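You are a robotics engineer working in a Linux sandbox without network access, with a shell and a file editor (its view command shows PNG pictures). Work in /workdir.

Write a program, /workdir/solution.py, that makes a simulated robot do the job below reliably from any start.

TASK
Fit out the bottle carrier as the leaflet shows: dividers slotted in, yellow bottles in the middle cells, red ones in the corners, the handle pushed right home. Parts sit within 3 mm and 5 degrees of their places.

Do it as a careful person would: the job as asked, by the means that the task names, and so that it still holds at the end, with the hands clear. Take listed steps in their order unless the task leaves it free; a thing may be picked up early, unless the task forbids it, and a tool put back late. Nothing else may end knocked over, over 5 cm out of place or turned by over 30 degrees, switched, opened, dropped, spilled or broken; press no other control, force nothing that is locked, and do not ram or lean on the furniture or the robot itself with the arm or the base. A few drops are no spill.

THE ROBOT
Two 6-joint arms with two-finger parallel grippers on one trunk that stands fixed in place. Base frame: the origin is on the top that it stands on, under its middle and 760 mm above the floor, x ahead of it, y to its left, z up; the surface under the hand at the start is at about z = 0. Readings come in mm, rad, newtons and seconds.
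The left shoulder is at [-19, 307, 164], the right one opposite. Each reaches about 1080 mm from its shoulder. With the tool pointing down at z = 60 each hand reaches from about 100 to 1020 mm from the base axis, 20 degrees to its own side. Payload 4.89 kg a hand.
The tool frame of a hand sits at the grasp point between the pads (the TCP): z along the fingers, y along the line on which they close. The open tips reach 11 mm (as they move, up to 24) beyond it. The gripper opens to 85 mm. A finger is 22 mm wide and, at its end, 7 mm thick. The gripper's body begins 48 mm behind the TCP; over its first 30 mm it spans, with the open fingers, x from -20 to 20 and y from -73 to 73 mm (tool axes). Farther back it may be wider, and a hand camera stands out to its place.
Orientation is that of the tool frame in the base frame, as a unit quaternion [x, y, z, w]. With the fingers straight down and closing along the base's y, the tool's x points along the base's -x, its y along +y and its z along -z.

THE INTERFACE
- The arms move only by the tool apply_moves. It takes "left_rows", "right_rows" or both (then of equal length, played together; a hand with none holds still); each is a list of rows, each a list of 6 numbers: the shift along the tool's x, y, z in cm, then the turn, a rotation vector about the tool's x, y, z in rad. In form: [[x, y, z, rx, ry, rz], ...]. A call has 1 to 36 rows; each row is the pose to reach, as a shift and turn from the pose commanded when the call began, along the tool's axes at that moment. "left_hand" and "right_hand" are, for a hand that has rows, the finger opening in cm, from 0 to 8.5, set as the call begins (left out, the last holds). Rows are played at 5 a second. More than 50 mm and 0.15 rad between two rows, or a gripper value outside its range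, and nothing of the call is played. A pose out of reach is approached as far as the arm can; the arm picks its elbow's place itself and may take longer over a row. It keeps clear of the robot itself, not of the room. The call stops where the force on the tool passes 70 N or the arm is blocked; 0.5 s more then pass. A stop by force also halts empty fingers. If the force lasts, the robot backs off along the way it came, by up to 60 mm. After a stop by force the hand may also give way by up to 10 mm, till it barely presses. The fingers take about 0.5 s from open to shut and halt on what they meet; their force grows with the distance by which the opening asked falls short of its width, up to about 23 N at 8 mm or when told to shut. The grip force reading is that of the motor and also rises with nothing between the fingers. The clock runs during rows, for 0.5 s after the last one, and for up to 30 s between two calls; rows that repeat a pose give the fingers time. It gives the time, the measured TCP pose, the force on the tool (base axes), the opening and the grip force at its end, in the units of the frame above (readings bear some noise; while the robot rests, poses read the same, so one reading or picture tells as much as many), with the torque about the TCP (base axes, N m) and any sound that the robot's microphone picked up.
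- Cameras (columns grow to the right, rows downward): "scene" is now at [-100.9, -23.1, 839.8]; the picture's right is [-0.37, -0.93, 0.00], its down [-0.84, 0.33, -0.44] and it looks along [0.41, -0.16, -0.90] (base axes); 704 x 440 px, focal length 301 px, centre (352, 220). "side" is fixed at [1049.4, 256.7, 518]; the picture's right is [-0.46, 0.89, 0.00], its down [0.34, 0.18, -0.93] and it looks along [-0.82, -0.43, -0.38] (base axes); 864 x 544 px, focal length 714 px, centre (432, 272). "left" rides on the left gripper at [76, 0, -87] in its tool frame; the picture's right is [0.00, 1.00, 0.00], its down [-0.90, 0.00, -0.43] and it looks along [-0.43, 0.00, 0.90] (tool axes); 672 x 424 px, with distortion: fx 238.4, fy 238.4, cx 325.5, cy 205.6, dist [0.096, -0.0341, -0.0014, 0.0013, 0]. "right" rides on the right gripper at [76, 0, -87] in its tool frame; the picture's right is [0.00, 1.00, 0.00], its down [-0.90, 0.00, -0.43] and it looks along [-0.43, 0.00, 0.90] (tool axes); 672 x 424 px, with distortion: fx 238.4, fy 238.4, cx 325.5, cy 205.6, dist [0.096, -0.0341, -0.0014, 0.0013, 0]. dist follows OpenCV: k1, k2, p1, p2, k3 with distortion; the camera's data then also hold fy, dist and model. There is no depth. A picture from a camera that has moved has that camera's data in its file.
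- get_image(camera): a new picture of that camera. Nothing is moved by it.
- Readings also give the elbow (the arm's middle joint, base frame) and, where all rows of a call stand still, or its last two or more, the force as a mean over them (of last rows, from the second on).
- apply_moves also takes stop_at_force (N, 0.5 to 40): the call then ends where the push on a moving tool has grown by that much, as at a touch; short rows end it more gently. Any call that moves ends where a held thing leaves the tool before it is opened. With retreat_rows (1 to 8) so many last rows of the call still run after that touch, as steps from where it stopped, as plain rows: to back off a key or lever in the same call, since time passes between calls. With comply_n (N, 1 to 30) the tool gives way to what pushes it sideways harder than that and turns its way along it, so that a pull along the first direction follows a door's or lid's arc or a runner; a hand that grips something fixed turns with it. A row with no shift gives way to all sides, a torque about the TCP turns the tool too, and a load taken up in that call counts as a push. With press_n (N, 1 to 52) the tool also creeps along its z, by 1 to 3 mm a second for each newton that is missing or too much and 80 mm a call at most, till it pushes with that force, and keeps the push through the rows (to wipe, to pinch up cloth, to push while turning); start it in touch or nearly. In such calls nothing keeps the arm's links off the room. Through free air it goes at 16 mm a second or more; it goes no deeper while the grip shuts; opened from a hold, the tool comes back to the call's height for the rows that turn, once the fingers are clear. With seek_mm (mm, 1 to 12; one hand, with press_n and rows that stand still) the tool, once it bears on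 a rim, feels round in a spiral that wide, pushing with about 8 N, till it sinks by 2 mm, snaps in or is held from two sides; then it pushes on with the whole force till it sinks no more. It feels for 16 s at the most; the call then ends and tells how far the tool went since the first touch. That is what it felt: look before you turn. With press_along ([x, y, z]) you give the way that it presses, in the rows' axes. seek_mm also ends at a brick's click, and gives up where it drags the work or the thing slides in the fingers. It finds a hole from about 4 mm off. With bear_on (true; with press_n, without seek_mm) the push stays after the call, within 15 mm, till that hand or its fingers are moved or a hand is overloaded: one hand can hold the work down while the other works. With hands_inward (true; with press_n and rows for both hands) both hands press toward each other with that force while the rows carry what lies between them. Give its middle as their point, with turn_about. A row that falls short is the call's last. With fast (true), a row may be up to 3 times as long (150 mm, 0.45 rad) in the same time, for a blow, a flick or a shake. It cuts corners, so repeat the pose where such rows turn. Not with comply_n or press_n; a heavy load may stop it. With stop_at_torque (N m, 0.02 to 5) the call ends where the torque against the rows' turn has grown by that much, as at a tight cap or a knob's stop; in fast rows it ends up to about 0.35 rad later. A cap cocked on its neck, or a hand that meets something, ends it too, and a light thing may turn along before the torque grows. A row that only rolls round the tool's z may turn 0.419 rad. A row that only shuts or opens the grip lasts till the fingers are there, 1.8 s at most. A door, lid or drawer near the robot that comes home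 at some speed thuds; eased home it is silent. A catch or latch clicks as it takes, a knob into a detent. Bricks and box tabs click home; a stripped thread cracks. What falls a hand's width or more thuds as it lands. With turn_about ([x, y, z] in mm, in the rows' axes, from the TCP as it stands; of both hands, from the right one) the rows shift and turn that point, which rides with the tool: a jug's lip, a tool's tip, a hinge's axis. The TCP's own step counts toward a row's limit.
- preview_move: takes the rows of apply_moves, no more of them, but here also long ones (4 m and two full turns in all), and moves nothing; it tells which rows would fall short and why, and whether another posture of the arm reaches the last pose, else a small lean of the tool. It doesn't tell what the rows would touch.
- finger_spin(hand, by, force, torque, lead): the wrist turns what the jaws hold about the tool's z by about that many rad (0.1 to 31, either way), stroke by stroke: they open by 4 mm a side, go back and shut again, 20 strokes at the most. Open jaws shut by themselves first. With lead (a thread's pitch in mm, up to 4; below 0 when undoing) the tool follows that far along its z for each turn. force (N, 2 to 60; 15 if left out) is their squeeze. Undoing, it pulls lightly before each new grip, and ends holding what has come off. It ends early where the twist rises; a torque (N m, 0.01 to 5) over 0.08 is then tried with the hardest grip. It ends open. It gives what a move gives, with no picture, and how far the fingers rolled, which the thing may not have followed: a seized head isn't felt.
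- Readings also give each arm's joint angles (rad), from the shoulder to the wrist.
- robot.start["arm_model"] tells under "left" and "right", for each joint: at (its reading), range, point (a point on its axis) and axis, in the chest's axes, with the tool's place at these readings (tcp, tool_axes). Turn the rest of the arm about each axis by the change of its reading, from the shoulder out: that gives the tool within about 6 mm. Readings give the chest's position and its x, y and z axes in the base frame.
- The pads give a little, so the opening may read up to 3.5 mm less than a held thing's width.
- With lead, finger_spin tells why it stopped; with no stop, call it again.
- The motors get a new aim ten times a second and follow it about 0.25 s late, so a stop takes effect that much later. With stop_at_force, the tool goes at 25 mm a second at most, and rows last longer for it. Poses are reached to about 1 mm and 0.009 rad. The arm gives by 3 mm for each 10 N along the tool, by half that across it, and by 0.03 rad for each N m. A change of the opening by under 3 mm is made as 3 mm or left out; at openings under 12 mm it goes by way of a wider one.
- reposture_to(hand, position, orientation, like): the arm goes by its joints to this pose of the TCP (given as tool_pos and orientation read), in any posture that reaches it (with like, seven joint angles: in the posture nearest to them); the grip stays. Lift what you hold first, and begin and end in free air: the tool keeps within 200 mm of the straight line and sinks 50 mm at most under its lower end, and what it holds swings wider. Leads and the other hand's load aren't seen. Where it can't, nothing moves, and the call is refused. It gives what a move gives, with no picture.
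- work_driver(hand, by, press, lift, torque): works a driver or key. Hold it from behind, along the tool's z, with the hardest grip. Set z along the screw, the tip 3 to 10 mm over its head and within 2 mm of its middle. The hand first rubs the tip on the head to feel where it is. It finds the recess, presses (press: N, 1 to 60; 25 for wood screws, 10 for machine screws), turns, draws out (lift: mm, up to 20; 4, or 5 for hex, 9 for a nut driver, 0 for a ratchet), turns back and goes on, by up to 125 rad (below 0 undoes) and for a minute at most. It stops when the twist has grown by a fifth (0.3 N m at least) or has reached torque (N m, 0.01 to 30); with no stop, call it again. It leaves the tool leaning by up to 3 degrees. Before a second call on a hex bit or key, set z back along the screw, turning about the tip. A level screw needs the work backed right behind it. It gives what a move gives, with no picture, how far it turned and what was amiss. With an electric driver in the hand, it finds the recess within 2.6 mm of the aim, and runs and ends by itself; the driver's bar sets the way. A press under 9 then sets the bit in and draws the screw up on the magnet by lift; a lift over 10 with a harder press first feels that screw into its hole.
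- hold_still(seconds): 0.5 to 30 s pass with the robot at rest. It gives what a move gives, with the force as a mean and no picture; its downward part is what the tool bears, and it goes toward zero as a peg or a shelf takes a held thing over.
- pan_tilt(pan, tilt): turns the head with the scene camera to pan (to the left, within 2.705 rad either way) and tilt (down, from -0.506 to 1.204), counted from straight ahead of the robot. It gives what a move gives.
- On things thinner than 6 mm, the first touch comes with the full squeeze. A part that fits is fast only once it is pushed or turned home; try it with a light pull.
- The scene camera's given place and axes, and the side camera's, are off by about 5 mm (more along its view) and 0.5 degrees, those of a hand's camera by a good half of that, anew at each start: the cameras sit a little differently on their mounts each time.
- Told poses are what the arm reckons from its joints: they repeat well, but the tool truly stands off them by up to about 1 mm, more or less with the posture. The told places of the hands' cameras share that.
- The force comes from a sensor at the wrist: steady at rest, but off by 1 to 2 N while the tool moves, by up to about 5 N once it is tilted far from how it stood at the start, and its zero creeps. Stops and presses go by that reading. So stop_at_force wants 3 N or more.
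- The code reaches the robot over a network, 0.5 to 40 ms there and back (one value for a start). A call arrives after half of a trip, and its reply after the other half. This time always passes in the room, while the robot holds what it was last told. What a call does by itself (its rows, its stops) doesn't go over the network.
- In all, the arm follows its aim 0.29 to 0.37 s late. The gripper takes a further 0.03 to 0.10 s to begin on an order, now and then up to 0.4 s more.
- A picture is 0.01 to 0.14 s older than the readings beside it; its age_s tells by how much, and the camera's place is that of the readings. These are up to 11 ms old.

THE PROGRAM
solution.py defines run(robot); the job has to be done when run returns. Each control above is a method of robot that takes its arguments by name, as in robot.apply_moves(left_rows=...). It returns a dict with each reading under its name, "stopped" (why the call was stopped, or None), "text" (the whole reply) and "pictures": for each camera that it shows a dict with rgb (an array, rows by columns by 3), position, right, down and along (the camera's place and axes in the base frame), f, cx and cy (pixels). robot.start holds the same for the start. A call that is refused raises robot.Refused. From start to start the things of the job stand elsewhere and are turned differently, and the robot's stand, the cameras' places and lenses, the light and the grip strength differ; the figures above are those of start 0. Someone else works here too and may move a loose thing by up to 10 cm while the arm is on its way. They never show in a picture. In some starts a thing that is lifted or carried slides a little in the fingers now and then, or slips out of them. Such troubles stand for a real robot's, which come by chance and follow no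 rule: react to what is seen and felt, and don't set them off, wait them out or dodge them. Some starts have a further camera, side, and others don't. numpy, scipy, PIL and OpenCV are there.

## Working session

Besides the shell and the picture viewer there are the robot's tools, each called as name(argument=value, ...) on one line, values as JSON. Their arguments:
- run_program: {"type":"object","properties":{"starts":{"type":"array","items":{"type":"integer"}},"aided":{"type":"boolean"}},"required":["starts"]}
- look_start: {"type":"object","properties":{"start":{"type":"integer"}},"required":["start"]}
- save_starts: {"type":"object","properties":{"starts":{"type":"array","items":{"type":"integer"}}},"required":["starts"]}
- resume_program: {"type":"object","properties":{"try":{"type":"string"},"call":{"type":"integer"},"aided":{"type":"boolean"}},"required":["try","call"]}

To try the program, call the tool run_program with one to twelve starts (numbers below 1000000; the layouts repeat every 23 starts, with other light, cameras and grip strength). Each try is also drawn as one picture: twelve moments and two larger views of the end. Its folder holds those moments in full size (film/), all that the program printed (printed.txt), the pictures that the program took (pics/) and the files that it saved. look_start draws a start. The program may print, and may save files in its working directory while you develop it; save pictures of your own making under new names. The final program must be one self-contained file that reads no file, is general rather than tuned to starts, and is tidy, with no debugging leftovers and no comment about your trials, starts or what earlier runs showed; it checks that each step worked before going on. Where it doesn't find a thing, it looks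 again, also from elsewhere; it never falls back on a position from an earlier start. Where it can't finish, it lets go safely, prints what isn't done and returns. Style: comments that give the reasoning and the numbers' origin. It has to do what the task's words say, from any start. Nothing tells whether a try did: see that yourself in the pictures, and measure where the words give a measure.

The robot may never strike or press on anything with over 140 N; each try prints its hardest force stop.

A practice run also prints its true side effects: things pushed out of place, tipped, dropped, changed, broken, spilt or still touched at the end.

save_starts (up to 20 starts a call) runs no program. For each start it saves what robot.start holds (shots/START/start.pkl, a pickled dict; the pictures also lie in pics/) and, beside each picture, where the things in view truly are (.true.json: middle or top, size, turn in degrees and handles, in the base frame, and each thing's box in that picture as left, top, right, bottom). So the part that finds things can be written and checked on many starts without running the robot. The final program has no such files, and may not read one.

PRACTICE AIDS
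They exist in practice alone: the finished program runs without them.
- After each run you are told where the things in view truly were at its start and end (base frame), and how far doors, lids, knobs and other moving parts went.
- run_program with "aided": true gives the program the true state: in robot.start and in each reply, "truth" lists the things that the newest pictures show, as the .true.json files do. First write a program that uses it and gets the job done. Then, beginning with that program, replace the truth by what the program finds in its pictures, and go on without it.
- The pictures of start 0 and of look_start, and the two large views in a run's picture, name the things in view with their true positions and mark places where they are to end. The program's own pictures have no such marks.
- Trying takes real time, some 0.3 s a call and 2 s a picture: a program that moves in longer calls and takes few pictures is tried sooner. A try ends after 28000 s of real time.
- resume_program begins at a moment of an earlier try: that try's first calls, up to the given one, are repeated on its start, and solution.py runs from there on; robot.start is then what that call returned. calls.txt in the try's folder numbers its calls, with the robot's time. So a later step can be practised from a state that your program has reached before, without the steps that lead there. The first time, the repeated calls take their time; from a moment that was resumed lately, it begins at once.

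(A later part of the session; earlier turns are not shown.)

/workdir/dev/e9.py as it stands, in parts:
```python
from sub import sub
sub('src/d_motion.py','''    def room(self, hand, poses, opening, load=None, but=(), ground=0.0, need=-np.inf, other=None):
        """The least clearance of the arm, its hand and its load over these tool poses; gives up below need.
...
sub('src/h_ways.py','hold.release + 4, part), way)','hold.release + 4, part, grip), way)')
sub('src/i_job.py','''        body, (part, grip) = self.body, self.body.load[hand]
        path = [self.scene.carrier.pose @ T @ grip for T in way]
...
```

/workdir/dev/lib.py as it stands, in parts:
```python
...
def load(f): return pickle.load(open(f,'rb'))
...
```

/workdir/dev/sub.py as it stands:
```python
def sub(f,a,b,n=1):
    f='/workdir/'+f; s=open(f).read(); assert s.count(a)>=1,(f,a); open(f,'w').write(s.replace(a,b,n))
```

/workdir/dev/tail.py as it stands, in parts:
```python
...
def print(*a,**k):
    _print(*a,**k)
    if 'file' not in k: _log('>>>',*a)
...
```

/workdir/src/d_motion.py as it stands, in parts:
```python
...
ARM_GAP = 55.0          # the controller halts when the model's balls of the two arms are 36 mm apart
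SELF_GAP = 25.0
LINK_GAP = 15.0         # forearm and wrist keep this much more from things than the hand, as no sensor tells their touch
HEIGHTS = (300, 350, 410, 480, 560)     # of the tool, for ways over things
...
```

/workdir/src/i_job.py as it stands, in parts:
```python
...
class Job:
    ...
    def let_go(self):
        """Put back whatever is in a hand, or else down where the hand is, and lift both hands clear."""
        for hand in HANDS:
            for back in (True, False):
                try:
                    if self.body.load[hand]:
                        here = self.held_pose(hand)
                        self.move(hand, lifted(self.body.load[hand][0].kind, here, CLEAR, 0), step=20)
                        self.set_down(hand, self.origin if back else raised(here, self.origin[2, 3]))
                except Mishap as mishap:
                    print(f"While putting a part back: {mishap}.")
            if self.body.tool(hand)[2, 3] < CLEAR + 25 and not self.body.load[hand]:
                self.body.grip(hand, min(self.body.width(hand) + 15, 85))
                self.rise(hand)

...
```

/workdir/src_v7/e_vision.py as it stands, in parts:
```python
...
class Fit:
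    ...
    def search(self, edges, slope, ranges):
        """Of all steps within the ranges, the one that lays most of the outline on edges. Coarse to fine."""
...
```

```bash
cd /workdir; cut -c1-230 runs/045_start122/log.txt | grep -v "fit carrier" | head -90
```

```text
=== STEP ('handle', None) [-118.0, 0.0, 199.0]
CHOSE handle [165.0, 150.0, 31.0] 3.4 ('right', [-13.0, 0.0, 160.0], 'lean', 0.0) cpu 5
  r t559.4 n23 f p[164.5, 110.8, 267.4] F[0.3, -1.4, 0.1] M[0.21, 0.04, -0.01] w36.0 travel<reach<take 
PIC 001_review right review<reach<take cpu 6
      fit handle s0.90 n150 [0.0, -0.8, 0.7, 0.1] sd[0.48, 0.14, 0.23, 0.12] ERR[-0.2, -1.1, -0.1] tilt 90/90.0 fit
      fit handle s0.91 n150 [0.0, -0.8, 0.9, 0.1] sd[0.48, 0.14, 0.25, 0.12] ERR[-0.3, -1.3, -0.1] tilt 90/90.0 fit
      fit handle s0.91 n156 [-1.3, -0.8, 1.1, 0.1, -1.0] sd[1.94, 0.14, 0.22, 0.12, 0.85] ERR[-0.3, -1.5, 1.3] tilt 90/89.0 fit
  r t567.8 n10 f8.0 p[164.5, 110.9, 99.2] F[0.4, -1.2, 0.6] M[0.16, 0.05, 0.0] w36.0 reach<take<_step 
PIC 002_review right review<reach<take cpu 6
      fit handle s0.85 n144 [-0.1, -0.1, -0.4, -0.0] sd[0.45, 0.08, 0.14, 0.07] ERR[-0.3, -0.7, 0.0] tilt 90/90.0 fit
      fit handle s0.85 n144 [-0.1, -0.1, -0.4, -0.0] sd[0.45, 0.08, 0.15, 0.07] ERR[-0.3, -0.7, 0.0] tilt 90/90.0 fit
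      fit handle s0.91 n144 [-0.3, -0.1, -0.3, -0.0, -0.8] sd[0.75, 0.08, 0.17, 0.07, 0.36] ERR[-0.3, -0.8, 0.2] tilt 90/89.2 fit
  r t571.6 n8 f8.0 p[163.9, 110.4, 44.3] F[0.3, -1.1, 0.7] M[0.15, 0.05, -0.01] w36.0 reach<take<_step 
  r t573.2 n4 f p[163.9, 110.4, 44.3] F[0.4, -0.8, 0.9] M[0.14, 0.05, -0.01] w15.6 grip<shut<take 
  r t575.2 n7 f p[163.7, 110.3, 89.7] F[0.2, -1.0, -0.2] M[0.15, 0.02, -0.03] w15.6 take<_step<trial 
  r t601.8 n30 f20.0 p[349.9, -216.6, 209.8] F[1.1, -2.1, 0.3] M[0.24, 0.13, -0.19] w15.6 travel<carry<arrive 
PIC 003_sight right sight<arrive<_step cpu 6
      fit handle s0.65 n117 [-0.1, -0.0, 0.7, 0.0, 1.6, 0.1] sd[0.1, 0.08, 0.59, 0.17, 0.48, 0.07] ERR[0.5, -0.8, 1.2] tilt 88/88.4 measure_load
      fit handle s0.69 n129 [-0.0, 0.0, 1.8, 0.0, 2.5, 0.1] sd[0.07, 0.07, 0.66, 0.17, 0.39, 0.06] ERR[-0.3, -0.9, -0.3] tilt 88/87.6 measure_load
  r t611.4 n11 f6 p[282.1, -396.4, 210.6] F[1.3, -1.0, 0.5] M[0.1, 0.16, -0.1] w15.6 leg<advance<_step 
PIC 004_sight right sight<leg<advance cpu 7
      fit handle s0.67 n130 [-0.2, -0.0, 1.1, 0.0, 1.2, 0.2] sd[0.08, 0.07, 0.58, 0.17, 0.37, 0.06] ERR[-0.1, -0.1, -0.6] tilt 89/89.0 measure_load
      fit handle s0.66 n132 [-0.2, -0.0, 2.3, 0.0, 1.7, 0.2] sd[0.09, 0.07, 0.7, 0.17, 0.42, 0.06] ERR[-0.8, -0.1, -2.0] tilt 89/88.5 measure_load
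  r t615.1 n8 f6 p[233.2, -397.3, 212.1] F[1.5, -1.6, 0.7] M[0.18, 0.13, -0.13] w15.6 leg<advance<_step 
PIC 005_sight right sight<leg<advance cpu 7
      fit handle s0.72 n130 [-0.2, 0.2, 0.8, -0.0, -0.1, -0.0] sd[0.08, 0.07, 0.55, 0.17, 0.37, 0.06] ERR[0.0, -0.4, -0.9] tilt 90/90.2 measure_load
      fit handle s0.71 n132 [-0.2, 0.2, 1.3, -0.0, 0.1, -0.0] sd[0.08, 0.07, 0.66, 0.17, 0.41, 0.06] ERR[-0.2, -0.4, -1.5] tilt 90/90.0 measure_load
  r t618.2 n7 f6 p[233.5, -363.2, 213.2] F[1.1, -2.0, 0.7] M[0.23, 0.09, -0.17] w15.6 leg<advance<_step 
PIC 006_sight right sight<leg<advance cpu 8
      fit handle s0.66 n132 [0.0, 0.0, 0.3, 0.0, 0.3, 0.0] sd[0.08, 0.07, 0.56, 0.17, 0.36, 0.06] ERR[-0.9, -0.3, -1.3] tilt 90/89.9 measure_load
      fit handle s0.65 n132 [-0.0, 0.0, 0.6, -0.0, 0.4, 0.0] sd[0.08, 0.07, 0.7, 0.17, 0.42, 0.06] ERR[-1.0, -0.3, -1.6] tilt 90/89.8 measure_load
  r t624.6 n9 f6 p[232.8, -245.7, 212.9] F[0.9, -1.6, 0.7] M[0.23, 0.13, -0.15] w15.6 leg<advance<_step 
PIC 007_sight right sight<leg<advance cpu 8
      fit handle s0.63 n111 [0.2, -0.2, 0.1, 0.0, 0.1, -0.0] sd[0.08, 0.08, 0.62, 0.17, 0.39, 0.07] ERR[-0.5, 0.0, -1.7] tilt 90/90.0 measure_load
      fit handle s0.63 n111 [0.2, -0.2, 0.2, 0.0, 0.1, -0.0] sd[0.09, 0.08, 0.8, 0.17, 0.47, 0.07] ERR[-0.6, 0.0, -1.8] tilt 90/89.9 measure_load
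  r t626.5 n4 f p[232.8, -245.8, 212.9] F[1.1, -2.1, 0.8] M[0.25, 0.11, -0.17] w40.4 grip<release<_step 
  r t628.2 n6 f p[232.6, -245.8, 267.7] F[1.3, -1.9, 0.8] M[0.21, 0.15, -0.17] w40.4 rise<_step<trial 
  r t632.1 n16 f p[225.3, -130.3, 299.1] F[1.1, -1.4, 0.5] M[0.21, 0.15, -0.07] w40.4 travel<push_home<settle 
PIC 008_push_home right push_home<settle<_step cpu 8
  r t635.9 n16 f p[225.5, -165.8, 299.5] F[0.5, -0.8, 0.7] M[0.13, 0.09, -0.03] w40.4 travel<push_home<settle 
PIC 009_push_home right push_home<settle<_step cpu 8
      fit handle s0.53 n257 [-19.2, -0.1, 0.2, 0.1, 0.1] sd[0.81, 0.09, 0.27, 0.38, 0.09] ERR[-0.9, -21.1, -0.7] tilt 90/90.1 push_home
      fit handle s0.69 n293 [0.5, -0.1, 0.4, -0.1, 0.1] sd[0.26, 0.07, 0.23, 0.25, 0.06] ERR[-1.0, -0.7, -0.4] tilt 90/89.9 push_home
      fit handle s0.43 n313 [10.2, -0.1, 0.2, 0.9, 0.1] sd[0.41, 0.1, 0.28, 0.36, 0.09] ERR[-1.2, 29.5, 0.1] tilt 90/90.9 push_home
      fit handle s0.44 n263 [-20.8, -0.1, 0.0, 0.9, 0.1] sd[0.21, 0.14, 0.28, 0.21, 0.11] ERR[-1.4, 97.5, 0.6] tilt 90/90.9 push_home
CHOSE handle [225.0, -207.0, 199.0] 11.5 ('right', [-12.0, 0.0, 48.0], 'lean', 0.0) cpu 9
  r t643.4 n28 f p[225.0, -133.8, 280.6] F[0.7, -1.0, 0.4] M[0.15, 0.09, -0.01] w32.4 travel<push_home<settle 
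  r t647.0 n5 f8.0 p[224.2, -133.9, 210.6] F[0.9, -0.9, 0.7] M[0.12, 0.15, -0.01] w32.4 push_home<settle<_step 
  r t648.5 n4 f p[224.2, -133.9, 210.6] F[1.5, -0.9, 0.8] M[0.11, 0.13, 0.04] w15.6 grip<shut<push_home 
  r t652.0 n8 f6 p[225.2, -83.0, 210.3] F[0.4, -1.2, 0.5] M[0.16, 0.06, -0.02] w15.6 leg<advance<push_home 
PIC 010_sight right sight<leg<advance cpu 9
      fit handle s0.65 n84 [0.5, -0.5, 0.3, 0.0, -0.4, 0.1] sd[0.31, 0.09, 0.72, 0.17, 0.74, 0.08] ERR[-1.2, -0.4, -0.5] tilt 90/89.5 measure_load
      fit handle s0.65 n85 [0.4, -0.5, 0.9, 0.0, -0.9, 0.1] sd[0.44, 0.09, 1.18, 0.17, 1.16, 0.08] ERR[-1.2, -0.6, -0.4] tilt 90/88.9 measure_load
  r t654.7 n7 f6 p[224.8, -59.1, 210.9] F[0.5, -1.7, 0.6] M[0.14, 0.07, -0.01] w15.6 leg<advance<push_home 
PIC 011_sight right sight<leg<advance cpu 10
      fit handle s0.69 n62 [-0.0, -0.0, 0.1, 0.0, -0.3, 0.0] sd[0.67, 0.11, 0.81, 0.17, 0.8, 0.09] ERR[-0.6, -0.5, -1.1] tilt 90/89.6 measure_load
      fit handle s0.66 n72 [-0.0, -0.0, -0.2, 0.0, -0.0, 0.0] sd[0.63, 0.12, 1.38, 0.17, 1.23, 0.09] ERR[-0.6, -0.4, -1.2] tilt 90/89.9 measure_load
  r t657.0 n7 f12 p[224.9, -47.0, 211.4] F[0.5, -1.0, 0.7] M[0.08, 0.07, 0.0] w15.6 leg<advance<push_home 
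  r t658.5 n7 f8.0 p[224.7, -46.3, 210.6] F[0.2, -1.9, 1.3] M[0.28, 0.09, 0.02] w15.6 leg<advance<push_home stopped in row 4 (right hand): TOUCH
  r t660.0 n4 f p[224.7, -46.4, 210.6] F[0.5, -1.3, 0.1] M[0.2, 0.08, 0.01] w31.9 grip<release<push_home 
  r t661.9 n6 f p[224.5, -46.8, 268.3] F[0.8, -0.8, -0.1] M[0.12, 0.12, -0.02] w32.4 rise<push_home<settle 
PIC 012_shows right shows<settle<_step cpu 10
      fit handle s0.81 n108 [-0.2, 0.3, 0.2] sd[0.1, 0.41, 1.28] ERR[-0.6, -0.5, -0.1] tilt 90/90.0 shows
  r t665.9 n16 f p[224.8, -132.5, 300.4] F[0.9, -1.1, 0.4] M[0.15, 0.14, -0.05] w31.9 travel<shows<settle 
PIC 013_shows right shows<settle<_step cpu 10
      fit handle s0.68 n112 [0.1, -1.9, 0.0] sd[0.25, 0.43, 0.69] ERR[0.1, -2.2, -0.7] tilt 90/90.0 shows
  r t669.9 n16 f p[224.4, -166.4, 299.5] F[0.6, -0.4, 0.9] M[0.07, 0.08, -0.03] w32.4 travel<shows<settle 
PIC 014_shows right shows<settle<_step cpu 10
      fit handle s0.72 n127 [-0.4, -1.4, -0.4] sd[0.13, 0.17, 1.38] ERR[-0.4, -1.1, -1.8] tilt 90/90.0 shows
SETTLED True
>>> step done 0
```

View /workdir/runs/045_start122/film.png

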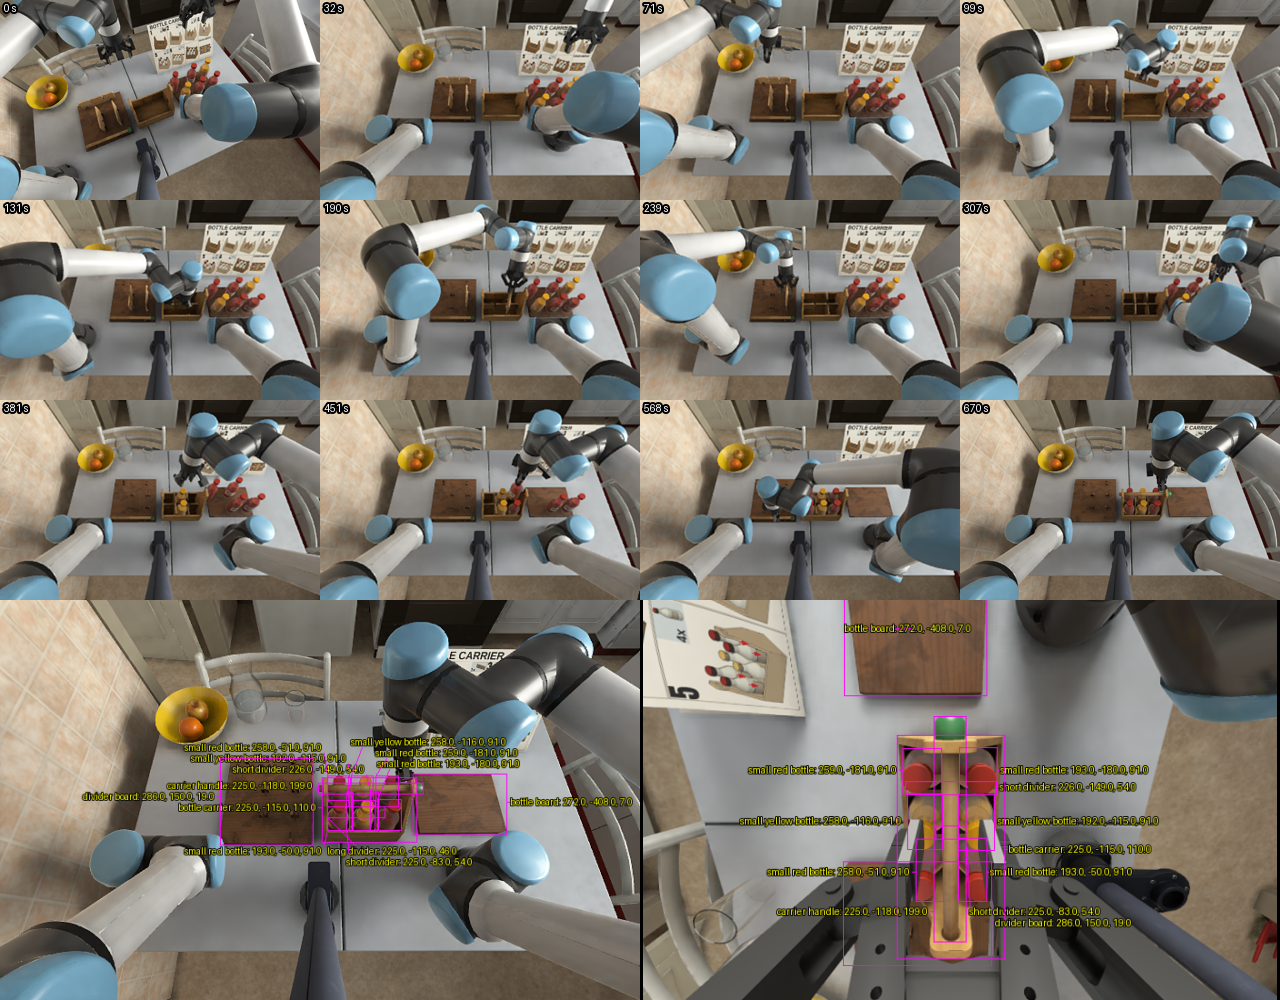

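```bash
cd /workdir/dev; cat > t_tries.py <<'E'
import glob,re,collections
C=collections.defaultdict(collections.Counter)
for f in sorted(glob.glob('/workdir/runs/04[2-4]_*/log.txt')):
    kind=None; n=0
    for l in open(f):
        if l.startswith('=== STEP'):
            if kind: C[kind][n]+=1
            kind=re.search(r"\('(\w+)'",l).group(1)+(re.search(r'\[(.*?),',l).group(1) if 'short' in l else ''); n=0
        if ' f20.0 ' in l and 'leg<advance' in l: n+=1
    C[kind][n]+=1
for k in C: print(k,sorted(C[k].items()))
E
python t_tries.py; cat ../runs/04[2-4]_*/printed.txt | sort | uniq -c | sort -rn
```

```text
long [(0, 26), (1, 2)]
short33.0 [(0, 21), (1, 3), (2, 4)]
short-33.0 [(0, 25), (1, 2), (2, 1)]
bottle [(0, 162), (2, 1), (14, 1)]
handle [(0, 24), (1, 2), (3, 1)]
     27 The carrier is fitted out.
     12 The yellow bottle: there is no room to stand it up. Looking again.
      2 The yellow bottle: it slipped from the fingers. Looking again.
      2 The yellow bottle: it did not go into its opening. Looking again.
      2 The yellow bottle: it cannot be seen in the fingers. Looking again.
      2 The red bottle: it slipped from the fingers. Looking again.
      2 The long divider: it slipped from the fingers. Looking again.
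      1 The short divider: it slipped from the fingers. Looking again.
      1 Stopped: the yellow bottle could not be put in.
      1 Not done: yellow bottle, red bottle, red bottle, red bottle, red bottle, handle.
```

```bash
cd /workdir/dev; cat > e10.py <<'E'
from sub import sub
sub('src/d_motion.py','SELF_GAP = 25.0\n','SELF_GAP = 25.0         # between hand or load and their own arm, whose shoulder stands up to 10 mm beyond its balls\n')
sub('src/i_job.py','''                except Mishap as mishap:
                    print(f"While putting''','''                except (Mishap, Stuck, self.body.robot.Refused) as mishap:
                    print(f"While putting''')
E
python e10.py; python build.py; cp -r ../src ../src_v8; python -m pyflakes ../solution.py 2>&1 | head; awk '{ if (length($0)>m) m=length($0) } END {print m}' ../solution.py
```

```text
1926 lines
python3.13: No module named pyflakes
145
```

run_program(starts=[207,213,214,215,216,217,222,227,229,231,232,233])

```text
start 207: the program ran to its end; ended at 679 s after 252 calls; force stops 0; side effects: none; picture: runs/046_start207/film.png
truly, at the start (base frame, mm): long divider middle [392.0, 163.0, 52.0], turned -90.0 degrees; short divider middle [269.0, 174.0, 60.0], turned 0.0 degrees; short divider middle [269.0, 84.0, 60.0], turned 0.0 degrees; carrier handle middle [166.0, 163.0, 31.0], turned 180.0 degrees; small red bottle middle [317.0, -387.0, 97.0], turned -107.0 degrees; small yellow bottle middle [317.0, -475.0, 97.0], turned -90.0 degrees; small red bottle middle [317.0, -297.0, 97.0], turned -74.0 degrees; small red bottle middle [209.0, -504.0, 97.0], turned -30.0 degrees; small yellow bottle middle [223.0, -299.0, 97.0], turned -90.0 degrees; small red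 bottle middle [223.0, -387.0, 97.0], turned -73.0 degrees; bottle board middle [270.0, -387.0, 7.0], turned -90.0 degrees; bottle carrier leaflet middle [546.0, -437.0, 133.0], turned -89.0 degrees; bottle carrier middle [225.0, -117.0, 110.0], turned -90.0 degrees; glass middle [614.0, 113.0, 45.0], turned -180.0 degrees; water carafe middle [610.0, 228.0, 105.0], turned -180.0 degrees
truly, at the end (base frame, mm): long divider middle [225.0, -117.0, 46.0], turned -90.0 degrees; short divider middle [225.0, -149.0, 54.0], turned 0.0 degrees; short divider middle [225.0, -84.0, 54.0], turned 0.0 degrees; carrier handle middle [224.0, -119.0, 200.0], turned -180.0 degrees; small red bottle middle [192.0, -182.0, 91.0], turned -62.0 degrees; small yellow bottle middle [192.0, -116.0, 91.0], turned -30.0 degrees; small red bottle middle [259.0, -182.0, 91.0], turned -44.0 degrees; small red bottle middle [258.0, -50.0, 91.0], turned -46.0 degrees; small yellow bottle middle [258.0, -116.0, 91.0], turned -60.0 degrees; small red bottle middle [191.0, -52.0, 91.0], turned -163.0 degrees
The carrier is fitted out.

start 213: the program ran to its end; ended at 706 s after 266 calls; force stops 0; side effects: none; picture: runs/046_start213/film.png
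truly, at the start (base frame, mm): long divider middle [376.0, 159.0, 52.0], turned -92.0 degrees; short divider middle [253.0, 173.0, 60.0], turned -2.0 degrees; short divider middle [250.0, 83.0, 60.0], turned -2.0 degrees; carrier handle middle [149.0, 164.0, 31.0], turned 178.0 degrees; small red bottle middle [318.0, -409.0, 97.0], turned -107.0 degrees; small yellow bottle middle [304.0, -496.0, 97.0], turned -94.0 degrees; small red bottle middle [436.0, -365.0, 28.0], turned -162.0 degrees; small red bottle middle [223.0, -498.0, 97.0], turned -107.0 degrees; small yellow bottle middle [224.0, -321.0, 97.0], turned -90.0 degrees; small red bottle middle [224.0, -409.0, 97.0], turned -73.0 degrees; glass middle [606.0, 121.0, 45.0], turned 166.0 degrees; water carafe middle [610.0, 228.0, 105.0], turned 180.0 degrees; bottle board middle [270.0, -409.0, 7.0], turned -90.0 degrees; bottle carrier leaflet middle [561.0, -445.0, 133.0], turned -89.0 degrees; bottle carrier middle [225.0, -117.0, 110.0], turned -90.0 degrees
truly, at the end (base frame, mm): long divider middle [225.0, -116.0, 46.0], turned -90.0 degrees; short divider middle [225.0, -149.0, 54.0], turned 0.0 degrees; short divider middle [225.0, -84.0, 54.0], turned 0.0 degrees; carrier handle middle [226.0, -120.0, 199.0], turned 180.0 degrees; small red bottle middle [192.0, -182.0, 91.0], turned -62.0 degrees; small yellow bottle middle [191.0, -117.0, 91.0], turned -19.0 degrees; small red bottle middle [258.0, -52.0, 91.0], turned -177.0 degrees; small red bottle middle [191.0, -50.0, 91.0], turned -122.0 degrees; small yellow bottle middle [258.0, -115.0, 91.0], turned -46.0 degrees; small red bottle middle [258.0, -180.0, 91.0], turned -13.0 degrees
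The carrier is fitted out.

start 214: the program ran to its end; ended at 867 s after 349 calls; force stops 0; side effects: none; picture: runs/046_start214/film.png
truly, at the start (base frame, mm): long divider middle [391.0, 151.0, 52.0], turned -90.0 degrees; short divider middle [268.0, 162.0, 60.0], turned 0.0 degrees; short divider middle [267.0, 72.0, 60.0], turned 0.0 degrees; carrier handle middle [164.0, 151.0, 31.0], turned 180.0 degrees; small red bottle middle [319.0, -408.0, 97.0], turned -107.0 degrees; small yellow bottle middle [319.0, -496.0, 97.0], turned -90.0 degrees; small red bottle middle [309.0, -291.0, 97.0], turned 170.0 degrees; small red bottle middle [225.0, -497.0, 97.0], turned -107.0 degrees; small yellow bottle middle [224.0, -321.0, 97.0], turned -90.0 degrees; small red bottle middle [225.0, -409.0, 97.0], turned -73.0 degrees; bottle board middle [272.0, -408.0, 7.0], turned -90.0 degrees; bottle carrier leaflet middle [551.0, -459.0, 133.0], turned -91.0 degrees; bottle carrier middle [225.0, -117.0, 110.0], turned -90.0 degrees; glass middle [600.0, 77.0, 45.0], turned 179.0 degrees; divider board middle [286.0, 152.0, 19.0], turned -90.0 degrees
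truly, at the end (base frame, mm): long divider middle [226.0, -110.0, 46.0], turned -90.0 degrees; short divider middle [225.0, -143.0, 54.0], turned 0.0 degrees; short divider middle [226.0, -77.0, 54.0], turned 0.0 degrees; carrier handle middle [225.0, -113.0, 199.0], turned -180.0 degrees; small red bottle middle [192.0, -175.0, 91.0], turned -66.0 degrees; small yellow bottle middle [192.0, -110.0, 91.0], turned -14.0 degrees; small red bottle middle [258.0, -175.0, 91.0], turned -160.0 degrees; small red bottle middle [191.0, -44.0, 91.0], turned 175.0 degrees; small yellow bottle middle [259.0, -110.0, 91.0], turned -45.0 degrees; small red bottle middle [259.0, -45.0, 91.0], turned -115.0 degrees
The red bottle: it slipped from the fingers. Looking again.
The handle: it is not in its place. Looking again.
The carrier is fitted out.

start 215: the program ran to its end; ended at 728 s after 284 calls; force stops 0; side effects: none; picture: runs/046_start215/film.png
truly, at the start (base frame, mm): long divider middle [390.0, 268.0, 52.0], turned -91.0 degrees; short divider middle [267.0, 280.0, 60.0], turned -1.0 degrees; short divider middle [266.0, 190.0, 60.0], turned -1.0 degrees; carrier handle middle [164.0, 270.0, 31.0], turned 179.0 degrees; small red bottle middle [309.0, -303.0, 97.0], turned -105.0 degrees; small yellow bottle middle [311.0, -392.0, 97.0], turned -89.0 degrees; small red bottle middle [286.0, -207.0, 97.0], turned -170.0 degrees; small red bottle middle [197.0, -394.0, 97.0], turned 160.0 degrees; small yellow bottle middle [213.0, -218.0, 97.0], turned -89.0 degrees; small red bottle middle [215.0, -306.0, 97.0], turned -72.0 degrees; bottle carrier leaflet middle [551.0, -374.0, 133.0], turned -92.0 degrees; glass middle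 [556.0, 220.0, 45.0], turned 163.0 degrees; water carafe middle [610.0, 328.0, 105.0], turned 180.0 degrees; bottle carrier middle [225.0, -17.0, 110.0], turned -90.0 degrees
truly, at the end (base frame, mm): long divider middle [225.0, -16.0, 46.0], turned -90.0 degrees; short divider middle [225.0, -49.0, 54.0], turned 0.0 degrees; short divider middle [225.0, 17.0, 54.0], turned 0.0 degrees; carrier handle middle [224.0, -19.0, 200.0], turned -180.0 degrees; small red bottle middle [192.0, -80.0, 91.0], turned -60.0 degrees; small yellow bottle middle [191.0, -16.0, 91.0], turned -29.0 degrees; small red bottle middle [258.0, -82.0, 91.0], turned -155.0 degrees; small red bottle middle [258.0, 50.0, 91.0], turned 58.0 degrees; small yellow bottle middle [258.0, -15.0, 91.0], turned -74.0 degrees; small red bottle middle [191.0, 49.0, 91.0], turned -11.0 degrees
The red bottle: it slipped from the fingers. Looking again.
The carrier is fitted out.

start 216: the program ran to its end; ended at 677 s after 263 calls; force stops 0; side effects: none; picture: runs/046_start216/film.png
truly, at the start (base frame, mm): long divider middle [410.0, 253.0, 52.0], turned -90.0 degrees; short divider middle [287.0, 263.0, 60.0], turned 0.0 degrees; short divider middle [287.0, 173.0, 60.0], turned 0.0 degrees; carrier handle middle [183.0, 252.0, 31.0], turned 180.0 degrees; small red bottle middle [317.0, -287.0, 97.0], turned -107.0 degrees; small yellow bottle middle [317.0, -375.0, 97.0], turned -90.0 degrees; small red bottle middle [317.0, -199.0, 97.0], turned -73.0 degrees; small red bottle middle [223.0, -375.0, 97.0], turned -107.0 degrees; small yellow bottle middle [223.0, -199.0, 97.0], turned -90.0 degrees; small red bottle middle [223.0, -287.0, 97.0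], turned -73.0 degrees; glass middle [558.0, 212.0, 45.0], turned 167.0 degrees; bottle carrier leaflet middle [549.0, -383.0, 133.0], turned -91.0 degrees; water carafe middle [610.0, 328.0, 105.0], turned 180.0 degrees; divider board middle [305.0, 253.0, 19.0], turned -90.0 degrees; bottle board middle [270.0, -287.0, 7.0], turned -90.0 degrees; bottle carrier middle [225.0, -17.0, 110.0], turned -90.0 degrees
truly, at the end (base frame, mm): long divider middle [225.0, -17.0, 46.0], turned -90.0 degrees; short divider middle [225.0, 16.0, 54.0], turned 0.0 degrees; short divider middle [225.0, -50.0, 54.0], turned 0.0 degrees; carrier handle middle [225.0, -19.0, 199.0], turned -180.0 degrees; small red bottle middle [192.0, -84.0, 91.0], turned -77.0 degrees; small yellow bottle middle [191.0, -17.0, 91.0], turned -29.0 degrees; small red bottle middle [258.0, -83.0, 91.0], turned -58.0 degrees; small red bottle middle [191.0, 50.0, 91.0], turned 148.0 degrees; small yellow bottle middle [258.0, -16.0, 91.0], turned -75.0 degrees; small red bottle middle [259.0, 48.0, 91.0], turned -28.0 degrees
The carrier is fitted out.

start 217: the program ran to its end; ended at 657 s after 251 calls; force stops 0; side effects: none; picture: runs/046_start217/film.png
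truly, at the start (base frame, mm): long divider middle [375.0, 175.0, 52.0], turned -88.0 degrees; short divider middle [252.0, 181.0, 60.0], turned 2.0 degrees; short divider middle [254.0, 91.0, 60.0], turned 2.0 degrees; carrier handle middle [148.0, 167.0, 31.0], turned -178.0 degrees; small red bottle middle [317.0, -387.0, 97.0], turned -107.0 degrees; small yellow bottle middle [317.0, -475.0, 97.0], turned -90.0 degrees; small red bottle middle [317.0, -300.0, 97.0], turned -74.0 degrees; small red bottle middle [223.0, -475.0, 97.0], turned -107.0 degrees; small yellow bottle middle [223.0, -299.0, 97.0], turned -90.0 degrees; small red bottle middle [223.0, -387.0, 97.0], turned -73.0 degrees; glass middle [592.0, 77.0, 45.0], turned -169.0 degrees; water carafe middle [610.0, 228.0, 105.0], turned 180.0 degrees; bottle carrier middle [225.0, -117.0, 110.0], turned -90.0 degrees; bottle board middle [270.0, -387.0, 7.0], turned -90.0 degrees; divider board middle [270.0, 172.0, 19.0], turned -88.0 degrees; bottle carrier leaflet middle [556.0, -490.0, 133.0], turned -91.0 degrees
truly, at the end (base frame, mm): long divider middle [225.0, -116.0, 46.0], turned -90.0 degrees; short divider middle [225.0, -83.0, 54.0], turned 0.0 degrees; short divider middle [225.0, -149.0, 54.0], turned 0.0 degrees; carrier handle middle [226.0, -119.0, 200.0], turned -180.0 degrees; small red bottle middle [191.0, -181.0, 91.0], turned -66.0 degrees; small yellow bottle middle [192.0, -116.0, 91.0], turned -30.0 degrees; small red bottle middle [259.0, -182.0, 91.0], turned -44.0 degrees; small red bottle middle [192.0, -50.0, 91.0], turned 168.0 degrees; small yellow bottle middle [257.0, -116.0, 91.0], turned -59.0 degrees; small red bottle middle [257.0, -50.0, 91.0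], turned -136.0 degrees
The carrier is fitted out.

start 222: the program ran to its end; ended at 721 s after 267 calls; force stops 0; side effects: none; picture: runs/046_start222/film.png
truly, at the start (base frame, mm): long divider middle [393.0, 201.0, 52.0], turned -90.0 degrees; short divider middle [270.0, 211.0, 60.0], turned 0.0 degrees; short divider middle [270.0, 121.0, 60.0], turned 0.0 degrees; carrier handle middle [166.0, 199.0, 31.0], turned -180.0 degrees; small red bottle middle [317.0, -337.0, 97.0], turned -107.0 degrees; small yellow bottle middle [317.0, -424.0, 97.0], turned -90.0 degrees; small red bottle middle [364.0, -137.0, 28.0], turned 139.0 degrees; small red bottle middle [234.0, -454.0, 97.0], turned -159.0 degrees; small yellow bottle middle [223.0, -249.0, 97.0], turned -90.0 degrees; small red bottle middle [223.0, -337.0, 97.0], turned -73.0 degrees; bottle carrier leaflet middle [548.0, -391.0, 133.0], turned -90.0 degrees; glass middle [609.0, 157.0, 45.0], turned -172.0 degrees; water carafe middle [610.0, 278.0, 105.0], turned 180.0 degrees; bottle board middle [270.0, -337.0, 7.0], turned -90.0 degrees
truly, at the end (base frame, mm): long divider middle [225.0, -66.0, 46.0], turned -90.0 degrees; short divider middle [225.0, -99.0, 54.0], turned 0.0 degrees; short divider middle [225.0, -33.0, 54.0], turned 0.0 degrees; carrier handle middle [224.0, -69.0, 200.0], turned 180.0 degrees; small red bottle middle [190.0, -132.0, 91.0], turned -62.0 degrees; small yellow bottle middle [191.0, -67.0, 91.0], turned -31.0 degrees; small red bottle middle [258.0, 0.0, 91.0], turned -105.0 degrees; small red bottle middle [258.0, -131.0, 91.0], turned -131.0 degrees; small yellow bottle middle [258.0, -67.0, 91.0], turned -71.0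 degrees; small red bottle middle [190.0, 0.0, 91.0], turned -17.0 degrees
The carrier is fitted out.

start 227: the program ran to its end; ended at 676 s after 253 calls; force stops 0; side effects: none; picture: runs/046_start227/film.png
truly, at the start (base frame, mm): long divider middle [385.0, 146.0, 52.0], turned -92.0 degrees; short divider middle [263.0, 161.0, 60.0], turned -2.0 degrees; short divider middle [259.0, 71.0, 60.0], turned -2.0 degrees; carrier handle middle [159.0, 154.0, 31.0], turned 178.0 degrees; small red bottle middle [311.0, -397.0, 97.0], turned -104.0 degrees; small yellow bottle middle [316.0, -485.0, 97.0], turned -87.0 degrees; small red bottle middle [307.0, -309.0, 97.0], turned -71.0 degrees; small red bottle middle [222.0, -490.0, 97.0], turned -104.0 degrees; small yellow bottle middle [213.0, -314.0, 97.0], turned -87.0 degrees; small red bottle middle [217.0, -402.0, 97.0], turned -70.0 degrees; bottle carrier middle [225.0, -117.0, 110.0], turned -90.0 degrees; bottle board middle [264.0, -400.0, 7.0], turned -87.0 degrees; glass middle [574.0, 112.0, 45.0], turned -171.0 degrees; divider board middle [280.0, 150.0, 19.0], turned -92.0 degrees; water carafe middle [610.0, 228.0, 105.0], turned 180.0 degrees; bottle carrier leaflet middle [546.0, -434.0, 133.0], turned -88.0 degrees
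truly, at the end (base frame, mm): long divider middle [226.0, -117.0, 46.0], turned -90.0 degrees; short divider middle [226.0, -150.0, 54.0], turned 0.0 degrees; short divider middle [226.0, -84.0, 54.0], turned 0.0 degrees; carrier handle middle [226.0, -120.0, 199.0], turned -180.0 degrees; small red bottle middle [191.0, -184.0, 91.0], turned -59.0 degrees; small yellow bottle middle [192.0, -117.0, 91.0], turned -26.0 degrees; small red bottle middle [260.0, -183.0, 91.0], turned -40.0 degrees; small red bottle middle [193.0, -51.0, 91.0], turned 167.0 degrees; small yellow bottle middle [258.0, -116.0, 91.0], turned -42.0 degrees; small red bottle middle [259.0, -52.0, 91.0], turned -126.0 degrees
The carrier is fitted out.

start 229: the program ran to its end; ended at 779 s after 292 calls; force stops 0; side effects: none; picture: runs/046_start229/film.png
truly, at the start (base frame, mm): long divider middle [376.0, 151.0, 52.0], turned -86.0 degrees; short divider middle [253.0, 152.0, 60.0], turned 4.0 degrees; short divider middle [259.0, 62.0, 60.0], turned 4.0 degrees; carrier handle middle [150.0, 134.0, 31.0], turned -176.0 degrees; small red bottle middle [317.0, -387.0, 97.0], turned -107.0 degrees; small yellow bottle middle [317.0, -475.0, 97.0], turned -90.0 degrees; small red bottle middle [317.0, -300.0, 97.0], turned -74.0 degrees; small red bottle middle [223.0, -475.0, 97.0], turned -107.0 degrees; small yellow bottle middle [223.0, -299.0, 97.0], turned -90.0 degrees; small red bottle middle [223.0, -387.0, 97.0], turned -73.0 degrees; bottle carrier middle [225.0, -117.0, 110.0], turned -90.0 degrees; bottle board middle [270.0, -387.0, 7.0], turned -90.0 degrees; bottle carrier leaflet middle [539.0, -435.0, 133.0], turned -90.0 degrees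; divider board middle [271.0, 143.0, 19.0], turned -86.0 degrees; glass middle [606.0, 100.0, 45.0], turned 167.0 degrees
truly, at the end (base frame, mm): long divider middle [225.0, -118.0, 46.0], turned -90.0 degrees; short divider middle [225.0, -85.0, 54.0], turned 0.0 degrees; short divider middle [225.0, -151.0, 54.0], turned 0.0 degrees; carrier handle middle [224.0, -121.0, 199.0], turned -180.0 degrees; small red bottle middle [259.0, -184.0, 91.0], turned -63.0 degrees; small yellow bottle middle [192.0, -119.0, 91.0], turned -31.0 degrees; small red bottle middle [193.0, -183.0, 91.0], turned -60.0 degrees; small red bottle middle [258.0, -52.0, 91.0], turned -122.0 degrees; small yellow bottle middle [259.0, -117.0, 91.0], turned -60.0 degrees; small red bottle middle [192.0, -52.0, 91.0], turned -148.0 degrees
The long divider: its way has become too tight. Looking again.
The carrier is fitted out.

start 231: the program ran to its end; ended at 667 s after 257 calls; force stops 0; side effects: none; picture: runs/046_start231/film.png
truly, at the start (base frame, mm): long divider middle [376.0, 225.0, 52.0], turned -87.0 degrees; short divider middle [252.0, 228.0, 60.0], turned 3.0 degrees; short divider middle [257.0, 138.0, 60.0], turned 3.0 degrees; carrier handle middle [149.0, 212.0, 31.0], turned -177.0 degrees; small red bottle middle [310.0, -344.0, 97.0], turned -104.0 degrees; small yellow bottle middle [315.0, -431.0, 97.0], turned -87.0 degrees; small red bottle middle [306.0, -256.0, 97.0], turned -69.0 degrees; small red bottle middle [221.0, -437.0, 97.0], turned -104.0 degrees; small yellow bottle middle [212.0, -261.0, 97.0], turned -87.0 degrees; small red bottle middle [217.0, -349.0, 97.0], turned -70.0 degrees; bottle carrier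 leaflet middle [549.0, -395.0, 133.0], turned -91.0 degrees; glass middle [591.0, 160.0, 45.0], turned 171.0 degrees; water carafe middle [610.0, 278.0, 105.0], turned 180.0 degrees; bottle board middle [264.0, -346.0, 7.0], turned -87.0 degrees
truly, at the end (base frame, mm): long divider middle [225.0, -66.0, 46.0], turned -90.0 degrees; short divider middle [225.0, -33.0, 54.0], turned 0.0 degrees; short divider middle [225.0, -99.0, 54.0], turned 0.0 degrees; carrier handle middle [225.0, -69.0, 200.0], turned 180.0 degrees; small red bottle middle [192.0, -131.0, 91.0], turned -59.0 degrees; small yellow bottle middle [193.0, -66.0, 91.0], turned -27.0 degrees; small red bottle middle [257.0, -132.0, 91.0], turned -40.0 degrees; small red bottle middle [194.0, 0.0, 91.0], turned 152.0 degrees; small yellow bottle middle [258.0, -66.0, 91.0], turned -57.0 degrees; small red bottle middle [258.0, 1.0, 91.0], turned -126.0 degrees
The carrier is fitted out.

start 232: the program ran to its end; ended at 774 s after 304 calls; force stops 0; side effects: none; picture: runs/046_start232/film.png
truly, at the start (base frame, mm): long divider middle [385.0, 176.0, 52.0], turned -86.0 degrees; short divider middle [262.0, 178.0, 60.0], turned 4.0 degrees; short divider middle [268.0, 88.0, 60.0], turned 4.0 degrees; carrier handle middle [159.0, 160.0, 31.0], turned -176.0 degrees; small red bottle middle [317.0, -387.0, 97.0], turned -107.0 degrees; small yellow bottle middle [341.0, -496.0, 97.0], turned -44.0 degrees; small red bottle middle [317.0, -300.0, 97.0], turned -74.0 degrees; small red bottle middle [223.0, -475.0, 97.0], turned -107.0 degrees; small yellow bottle middle [223.0, -299.0, 97.0], turned -90.0 degrees; small red bottle middle [223.0,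 -387.0, 97.0], turned -73.0 degrees; glass middle [583.0, 105.0, 45.0], turned -173.0 degrees; bottle board middle [270.0, -387.0, 7.0], turned -90.0 degrees; bottle carrier leaflet middle [550.0, -419.0, 133.0], turned -89.0 degrees; water carafe middle [610.0, 228.0, 105.0], turned 180.0 degrees; bottle carrier middle [225.0, -117.0, 110.0], turned -90.0 degrees
truly, at the end (base frame, mm): long divider middle [226.0, -117.0, 46.0], turned -89.0 degrees; short divider middle [226.0, -84.0, 54.0], turned 1.0 degrees; short divider middle [226.0, -150.0, 54.0], turned 1.0 degrees; carrier handle middle [226.0, -120.0, 200.0], turned -180.0 degrees; small red bottle middle [193.0, -183.0, 91.0], turned -61.0 degrees; small yellow bottle middle [194.0, -118.0, 91.0], turned 16.0 degrees; small red bottle middle [260.0, -181.0, 91.0], turned -27.0 degrees; small red bottle middle [192.0, -51.0, 91.0], turned 168.0 degrees; small yellow bottle middle [258.0, -117.0, 91.0], turned -56.0 degrees; small red bottle middle [259.0, -52.0, 91.0], turned -117.0 degrees
The short divider: it slipped from the fingers. Looking again.
The red bottle: it slipped from the fingers. Looking again.
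The carrier is fitted out.

start 233: the program ran to its end; ended at 674 s after 257 calls; force stops 0; side effects: none; picture: runs/046_start233/film.png
truly, at the start (base frame, mm): long divider middle [379.0, 182.0, 52.0], turned -84.0 degrees; short divider middle [256.0, 179.0, 60.0], turned 6.0 degrees; short divider middle [265.0, 90.0, 60.0], turned 6.0 degrees; carrier handle middle [154.0, 158.0, 31.0], turned -174.0 degrees; small red bottle middle [317.0, -387.0, 97.0], turned -107.0 degrees; small yellow bottle middle [313.0, -498.0, 97.0], turned 165.0 degrees; small red bottle middle [328.0, -287.0, 97.0], turned 82.0 degrees; small red bottle middle [223.0, -475.0, 97.0], turned -107.0 degrees; small yellow bottle middle [223.0, -299.0, 97.0], turned -90.0 degrees; small red bottle middle [223.0, -387.0, 97.0], turned -73.0 degrees; glass middle [569.0, 97.0, 45.0], turned 169.0 degrees; bottle carrier leaflet middle [541.0, -410.0, 133.0], turned -88.0 degrees; water carafe middle [610.0, 228.0, 105.0], turned 180.0 degrees; bottle board middle [270.0, -387.0, 7.0], turned -90.0 degrees; bottle carrier middle [225.0, -117.0, 110.0], turned -90.0 degrees
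truly, at the end (base frame, mm): long divider middle [225.0, -117.0, 46.0], turned -89.0 degrees; short divider middle [225.0, -83.0, 54.0], turned 1.0 degrees; short divider middle [225.0, -149.0, 54.0], turned 1.0 degrees; carrier handle middle [225.0, -120.0, 199.0], turned -180.0 degrees; small red bottle middle [259.0, -182.0, 91.0], turned -62.0 degrees; small yellow bottle middle [193.0, -117.0, 91.0], turned -137.0 degrees; small red bottle middle [193.0, -182.0, 91.0], turned 98.0 degrees; small red bottle middle [257.0, -50.0, 91.0], turned -122.0 degrees; small yellow bottle middle [258.0, -116.0, 91.0], turned -55.0 degrees; small red bottle middle [192.0, -51.0, 91.0], turned -147.0 degrees
The carrier is fitted out.
```

View /workdir/runs/046_start214/film.png

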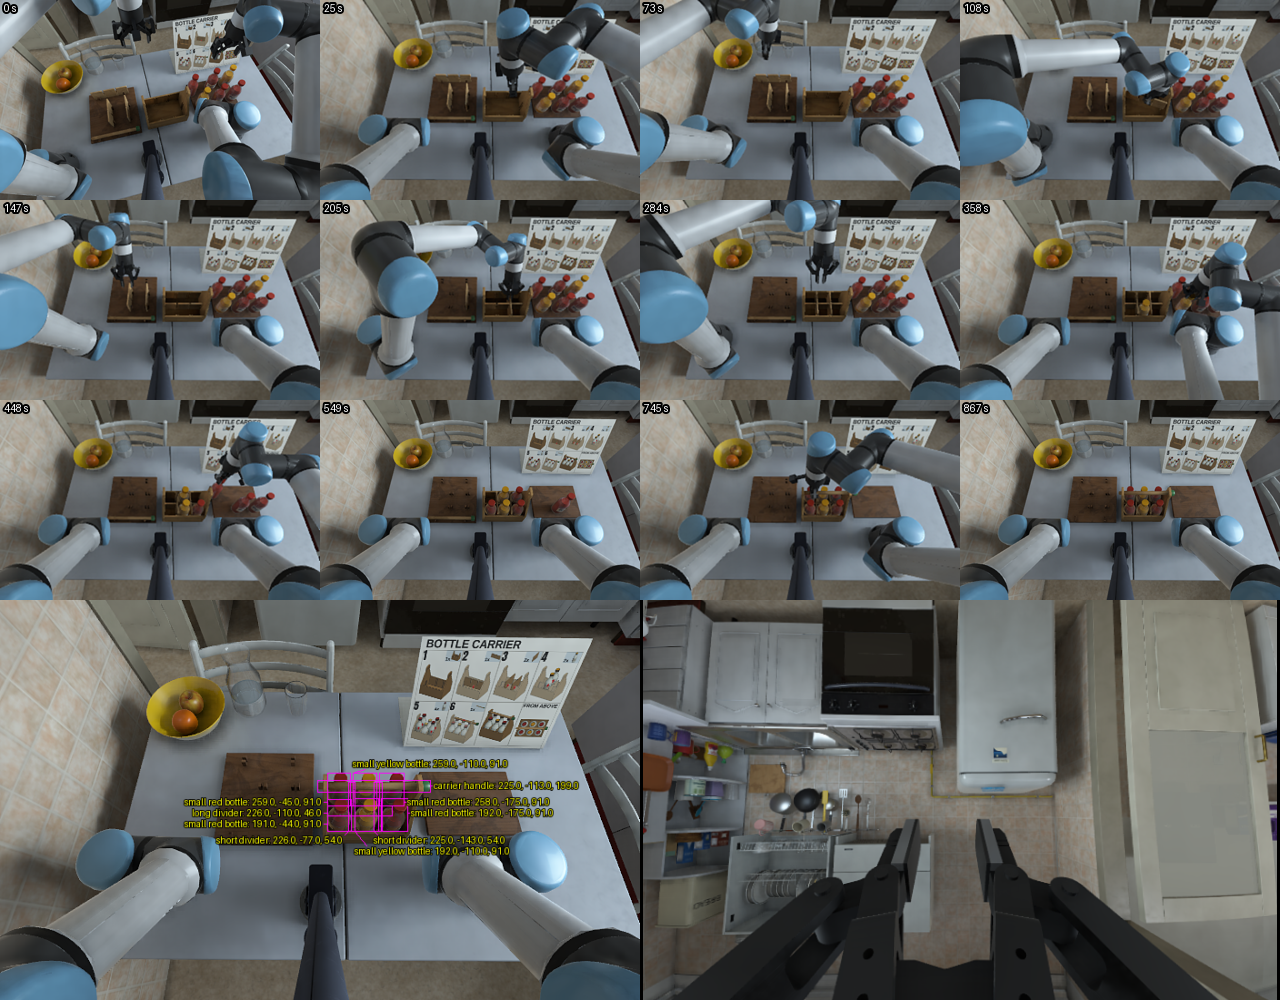

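```bash
cd /workdir; tail -110 runs/046_start214/calls.txt | cut -c1-220; ls runs/046_start214/pics | tail -70 | tr '\n' ' '
```

```text
240 612.0 s apply_moves
241 612.0 s get_image
242 621.5 s apply_moves
243 621.5 s get_image
244 629.8 s apply_moves
245 629.9 s get_image
246 633.7 s apply_moves
247 635.6 s apply_moves
248 637.7 s apply_moves
249 664.3 s apply_moves
250 664.3 s get_image
251 673.8 s apply_moves
252 673.8 s get_image
253 677.5 s apply_moves
254 677.5 s get_image
255 680.6 s apply_moves
256 680.6 s get_image
257 687.0 s apply_moves
258 687.0 s get_image
259 688.9 s apply_moves
260 690.8 s apply_moves
261 694.7 s apply_moves
262 694.7 s get_image
263 698.6 s apply_moves
264 698.6 s get_image
265 705.8 s apply_moves
266 709.5 s apply_moves
267 711.2 s apply_moves
268 714.7 s apply_moves
269 714.7 s get_image
270 717.2 s apply_moves
271 717.2 s get_image
272 719.0 s apply_moves
273 721.1 s apply_moves
274 721.1 s get_image
275 722.9 s apply_moves
276 725.0 s apply_moves
277 725.0 s get_image
278 726.7 s apply_moves
279 728.9 s apply_moves
280 728.9 s get_image
281 730.6 s apply_moves
282 732.9 s apply_moves
283 732.9 s get_image
284 734.6 s apply_moves
285 736.7 s apply_moves
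286 736.7 s get_image
287 738.6 s apply_moves
288 740.8 s apply_moves
289 740.8 s get_image
290 742.5 s apply_moves
291 745.0 s apply_moves
292 745.0 s get_image
293 747.3 s apply_moves
294 748.8 s apply_moves
295 750.5 s apply_moves
296 752.4 s apply_moves
297 752.4 s get_image
298 756.4 s apply_moves
299 756.4 s get_image
300 760.5 s apply_moves
301 760.5 s get_image
302 762.5 s apply_moves
303 766.8 s apply_moves
304 767.8 s pan_tilt
305 767.8 s get_image
306 771.7 s apply_moves
307 771.7 s get_image
308 773.6 s apply_moves
309 773.6 s get_image
310 777.3 s apply_moves
311 781.0 s apply_moves
312 781.0 s get_image
313 782.9 s apply_moves
314 782.9 s get_image
315 789.6 s apply_moves
316 789.6 s get_image
317 791.9 s apply_moves
318 791.9 s get_image
319 794.4 s apply_moves
320 794.4 s get_image
321 796.7 s apply_moves
322 796.7 s get_image
323 805.4 s apply_moves
324 809.1 s apply_moves
325 809.1 s get_image
326 811.4 s apply_moves
327 811.4 s get_image
328 813.9 s apply_moves
329 813.9 s get_image
330 816.2 s apply_moves
331 816.2 s get_image
332 826.0 s apply_moves
333 830.5 s apply_moves
334 830.5 s get_image
335 834.4 s apply_moves
336 834.4 s get_image
337 841.6 s apply_moves
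338 845.3 s apply_moves
339 847.0 s apply_moves
340 849.1 s apply_moves
341 850.5 s apply_moves
342 852.2 s apply_moves
343 854.0 s apply_moves
344 854.0 s get_image
345 858.1 s apply_moves
346 858.1 s get_image
347 862.2 s apply_moves
348 862.2 s get_image
349 867.3 s apply_moves
293_right.json 293_right.png 295_right.json 295_right.png 297_right.json 297_right.png 301_right.json 301_right.png 303_right.json 303_right.png 309_right.json 309_right.png 311_right.json 311_right.png 314_right.json 314_right.png 317_right.json 317_right.png 320_right.json 320_right.png 323_right.json 323_right.png 326_right.json 326_right.png 329_right.json 329_right.png 333_right.json 333_right.png 338_right.json 338_right.png 340_right.json 340_right.png 342_right.json 342_right.png 346_scene.json 346_scene.png 348_right.json 348_right.png 350_right.json 350_right.png 353_left.json 353_left.png 355_left.json 355_left.png 357_left.json 357_left.png 359_left.json 359_left.png 361_left.json 361_left.png 363_left.json 363_left.png 367_right.json 367_right.png 369_right.json 369_right.png 371_right.json 371_right.png 373_right.json 373_right.png 376_left.json 376_left.png 378_left.json 378_left.png 387_left.json 387_left.png 389_left.json 389_left.png 391_left.json 391_left.png 
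```

```bash
cd /workdir/dev; cat > v4.py <<'E'
import cv2,sys,numpy as np,glob,json
run=sys.argv[1]; ims=[]
for i in sys.argv[2:]:
    f=glob.glob(f'/workdir/runs/{run}/pics/{int(i):03d}_*.png')[0]; im=cv2.imread(f); im=cv2.resize(im,(672,424))
    j=json.load(open(f[:-3]+'json')); print(i,np.round(j['position'],1))
    im=np.clip(im*1.4,0,255).astype(np.uint8); cv2.putText(im,i,(8,22),0,.7,(0,255,255),2); ims.append(im)
while len(ims)%3: ims.append(ims[0]*0)
cv2.imwrite('m.png',np.vstack([np.hstack(ims[k:k+3]) for k in range(0,len(ims),3)]))
E
python v4.py 046_start214 303 309 311 314 317 320 323 326 329 333 338 340
```

```text
303 [ 226.  -225.6  398.1]
309 [226.4  -5.3 297. ]
311 [226.   12.5 297.7]
314 [225.2  11.3 300.9]
317 [225.8  10.9 295.8]
320 [231.    8.6 299. ]
323 [220.2   9.5 299.6]
326 [224.7  10.1 306.8]
329 [225.8  14.  290.5]
333 [226.1  22.7 299.2]
338 [225.7  34.  355.6]
340 [ 165.1 -125.6  398.2]
```

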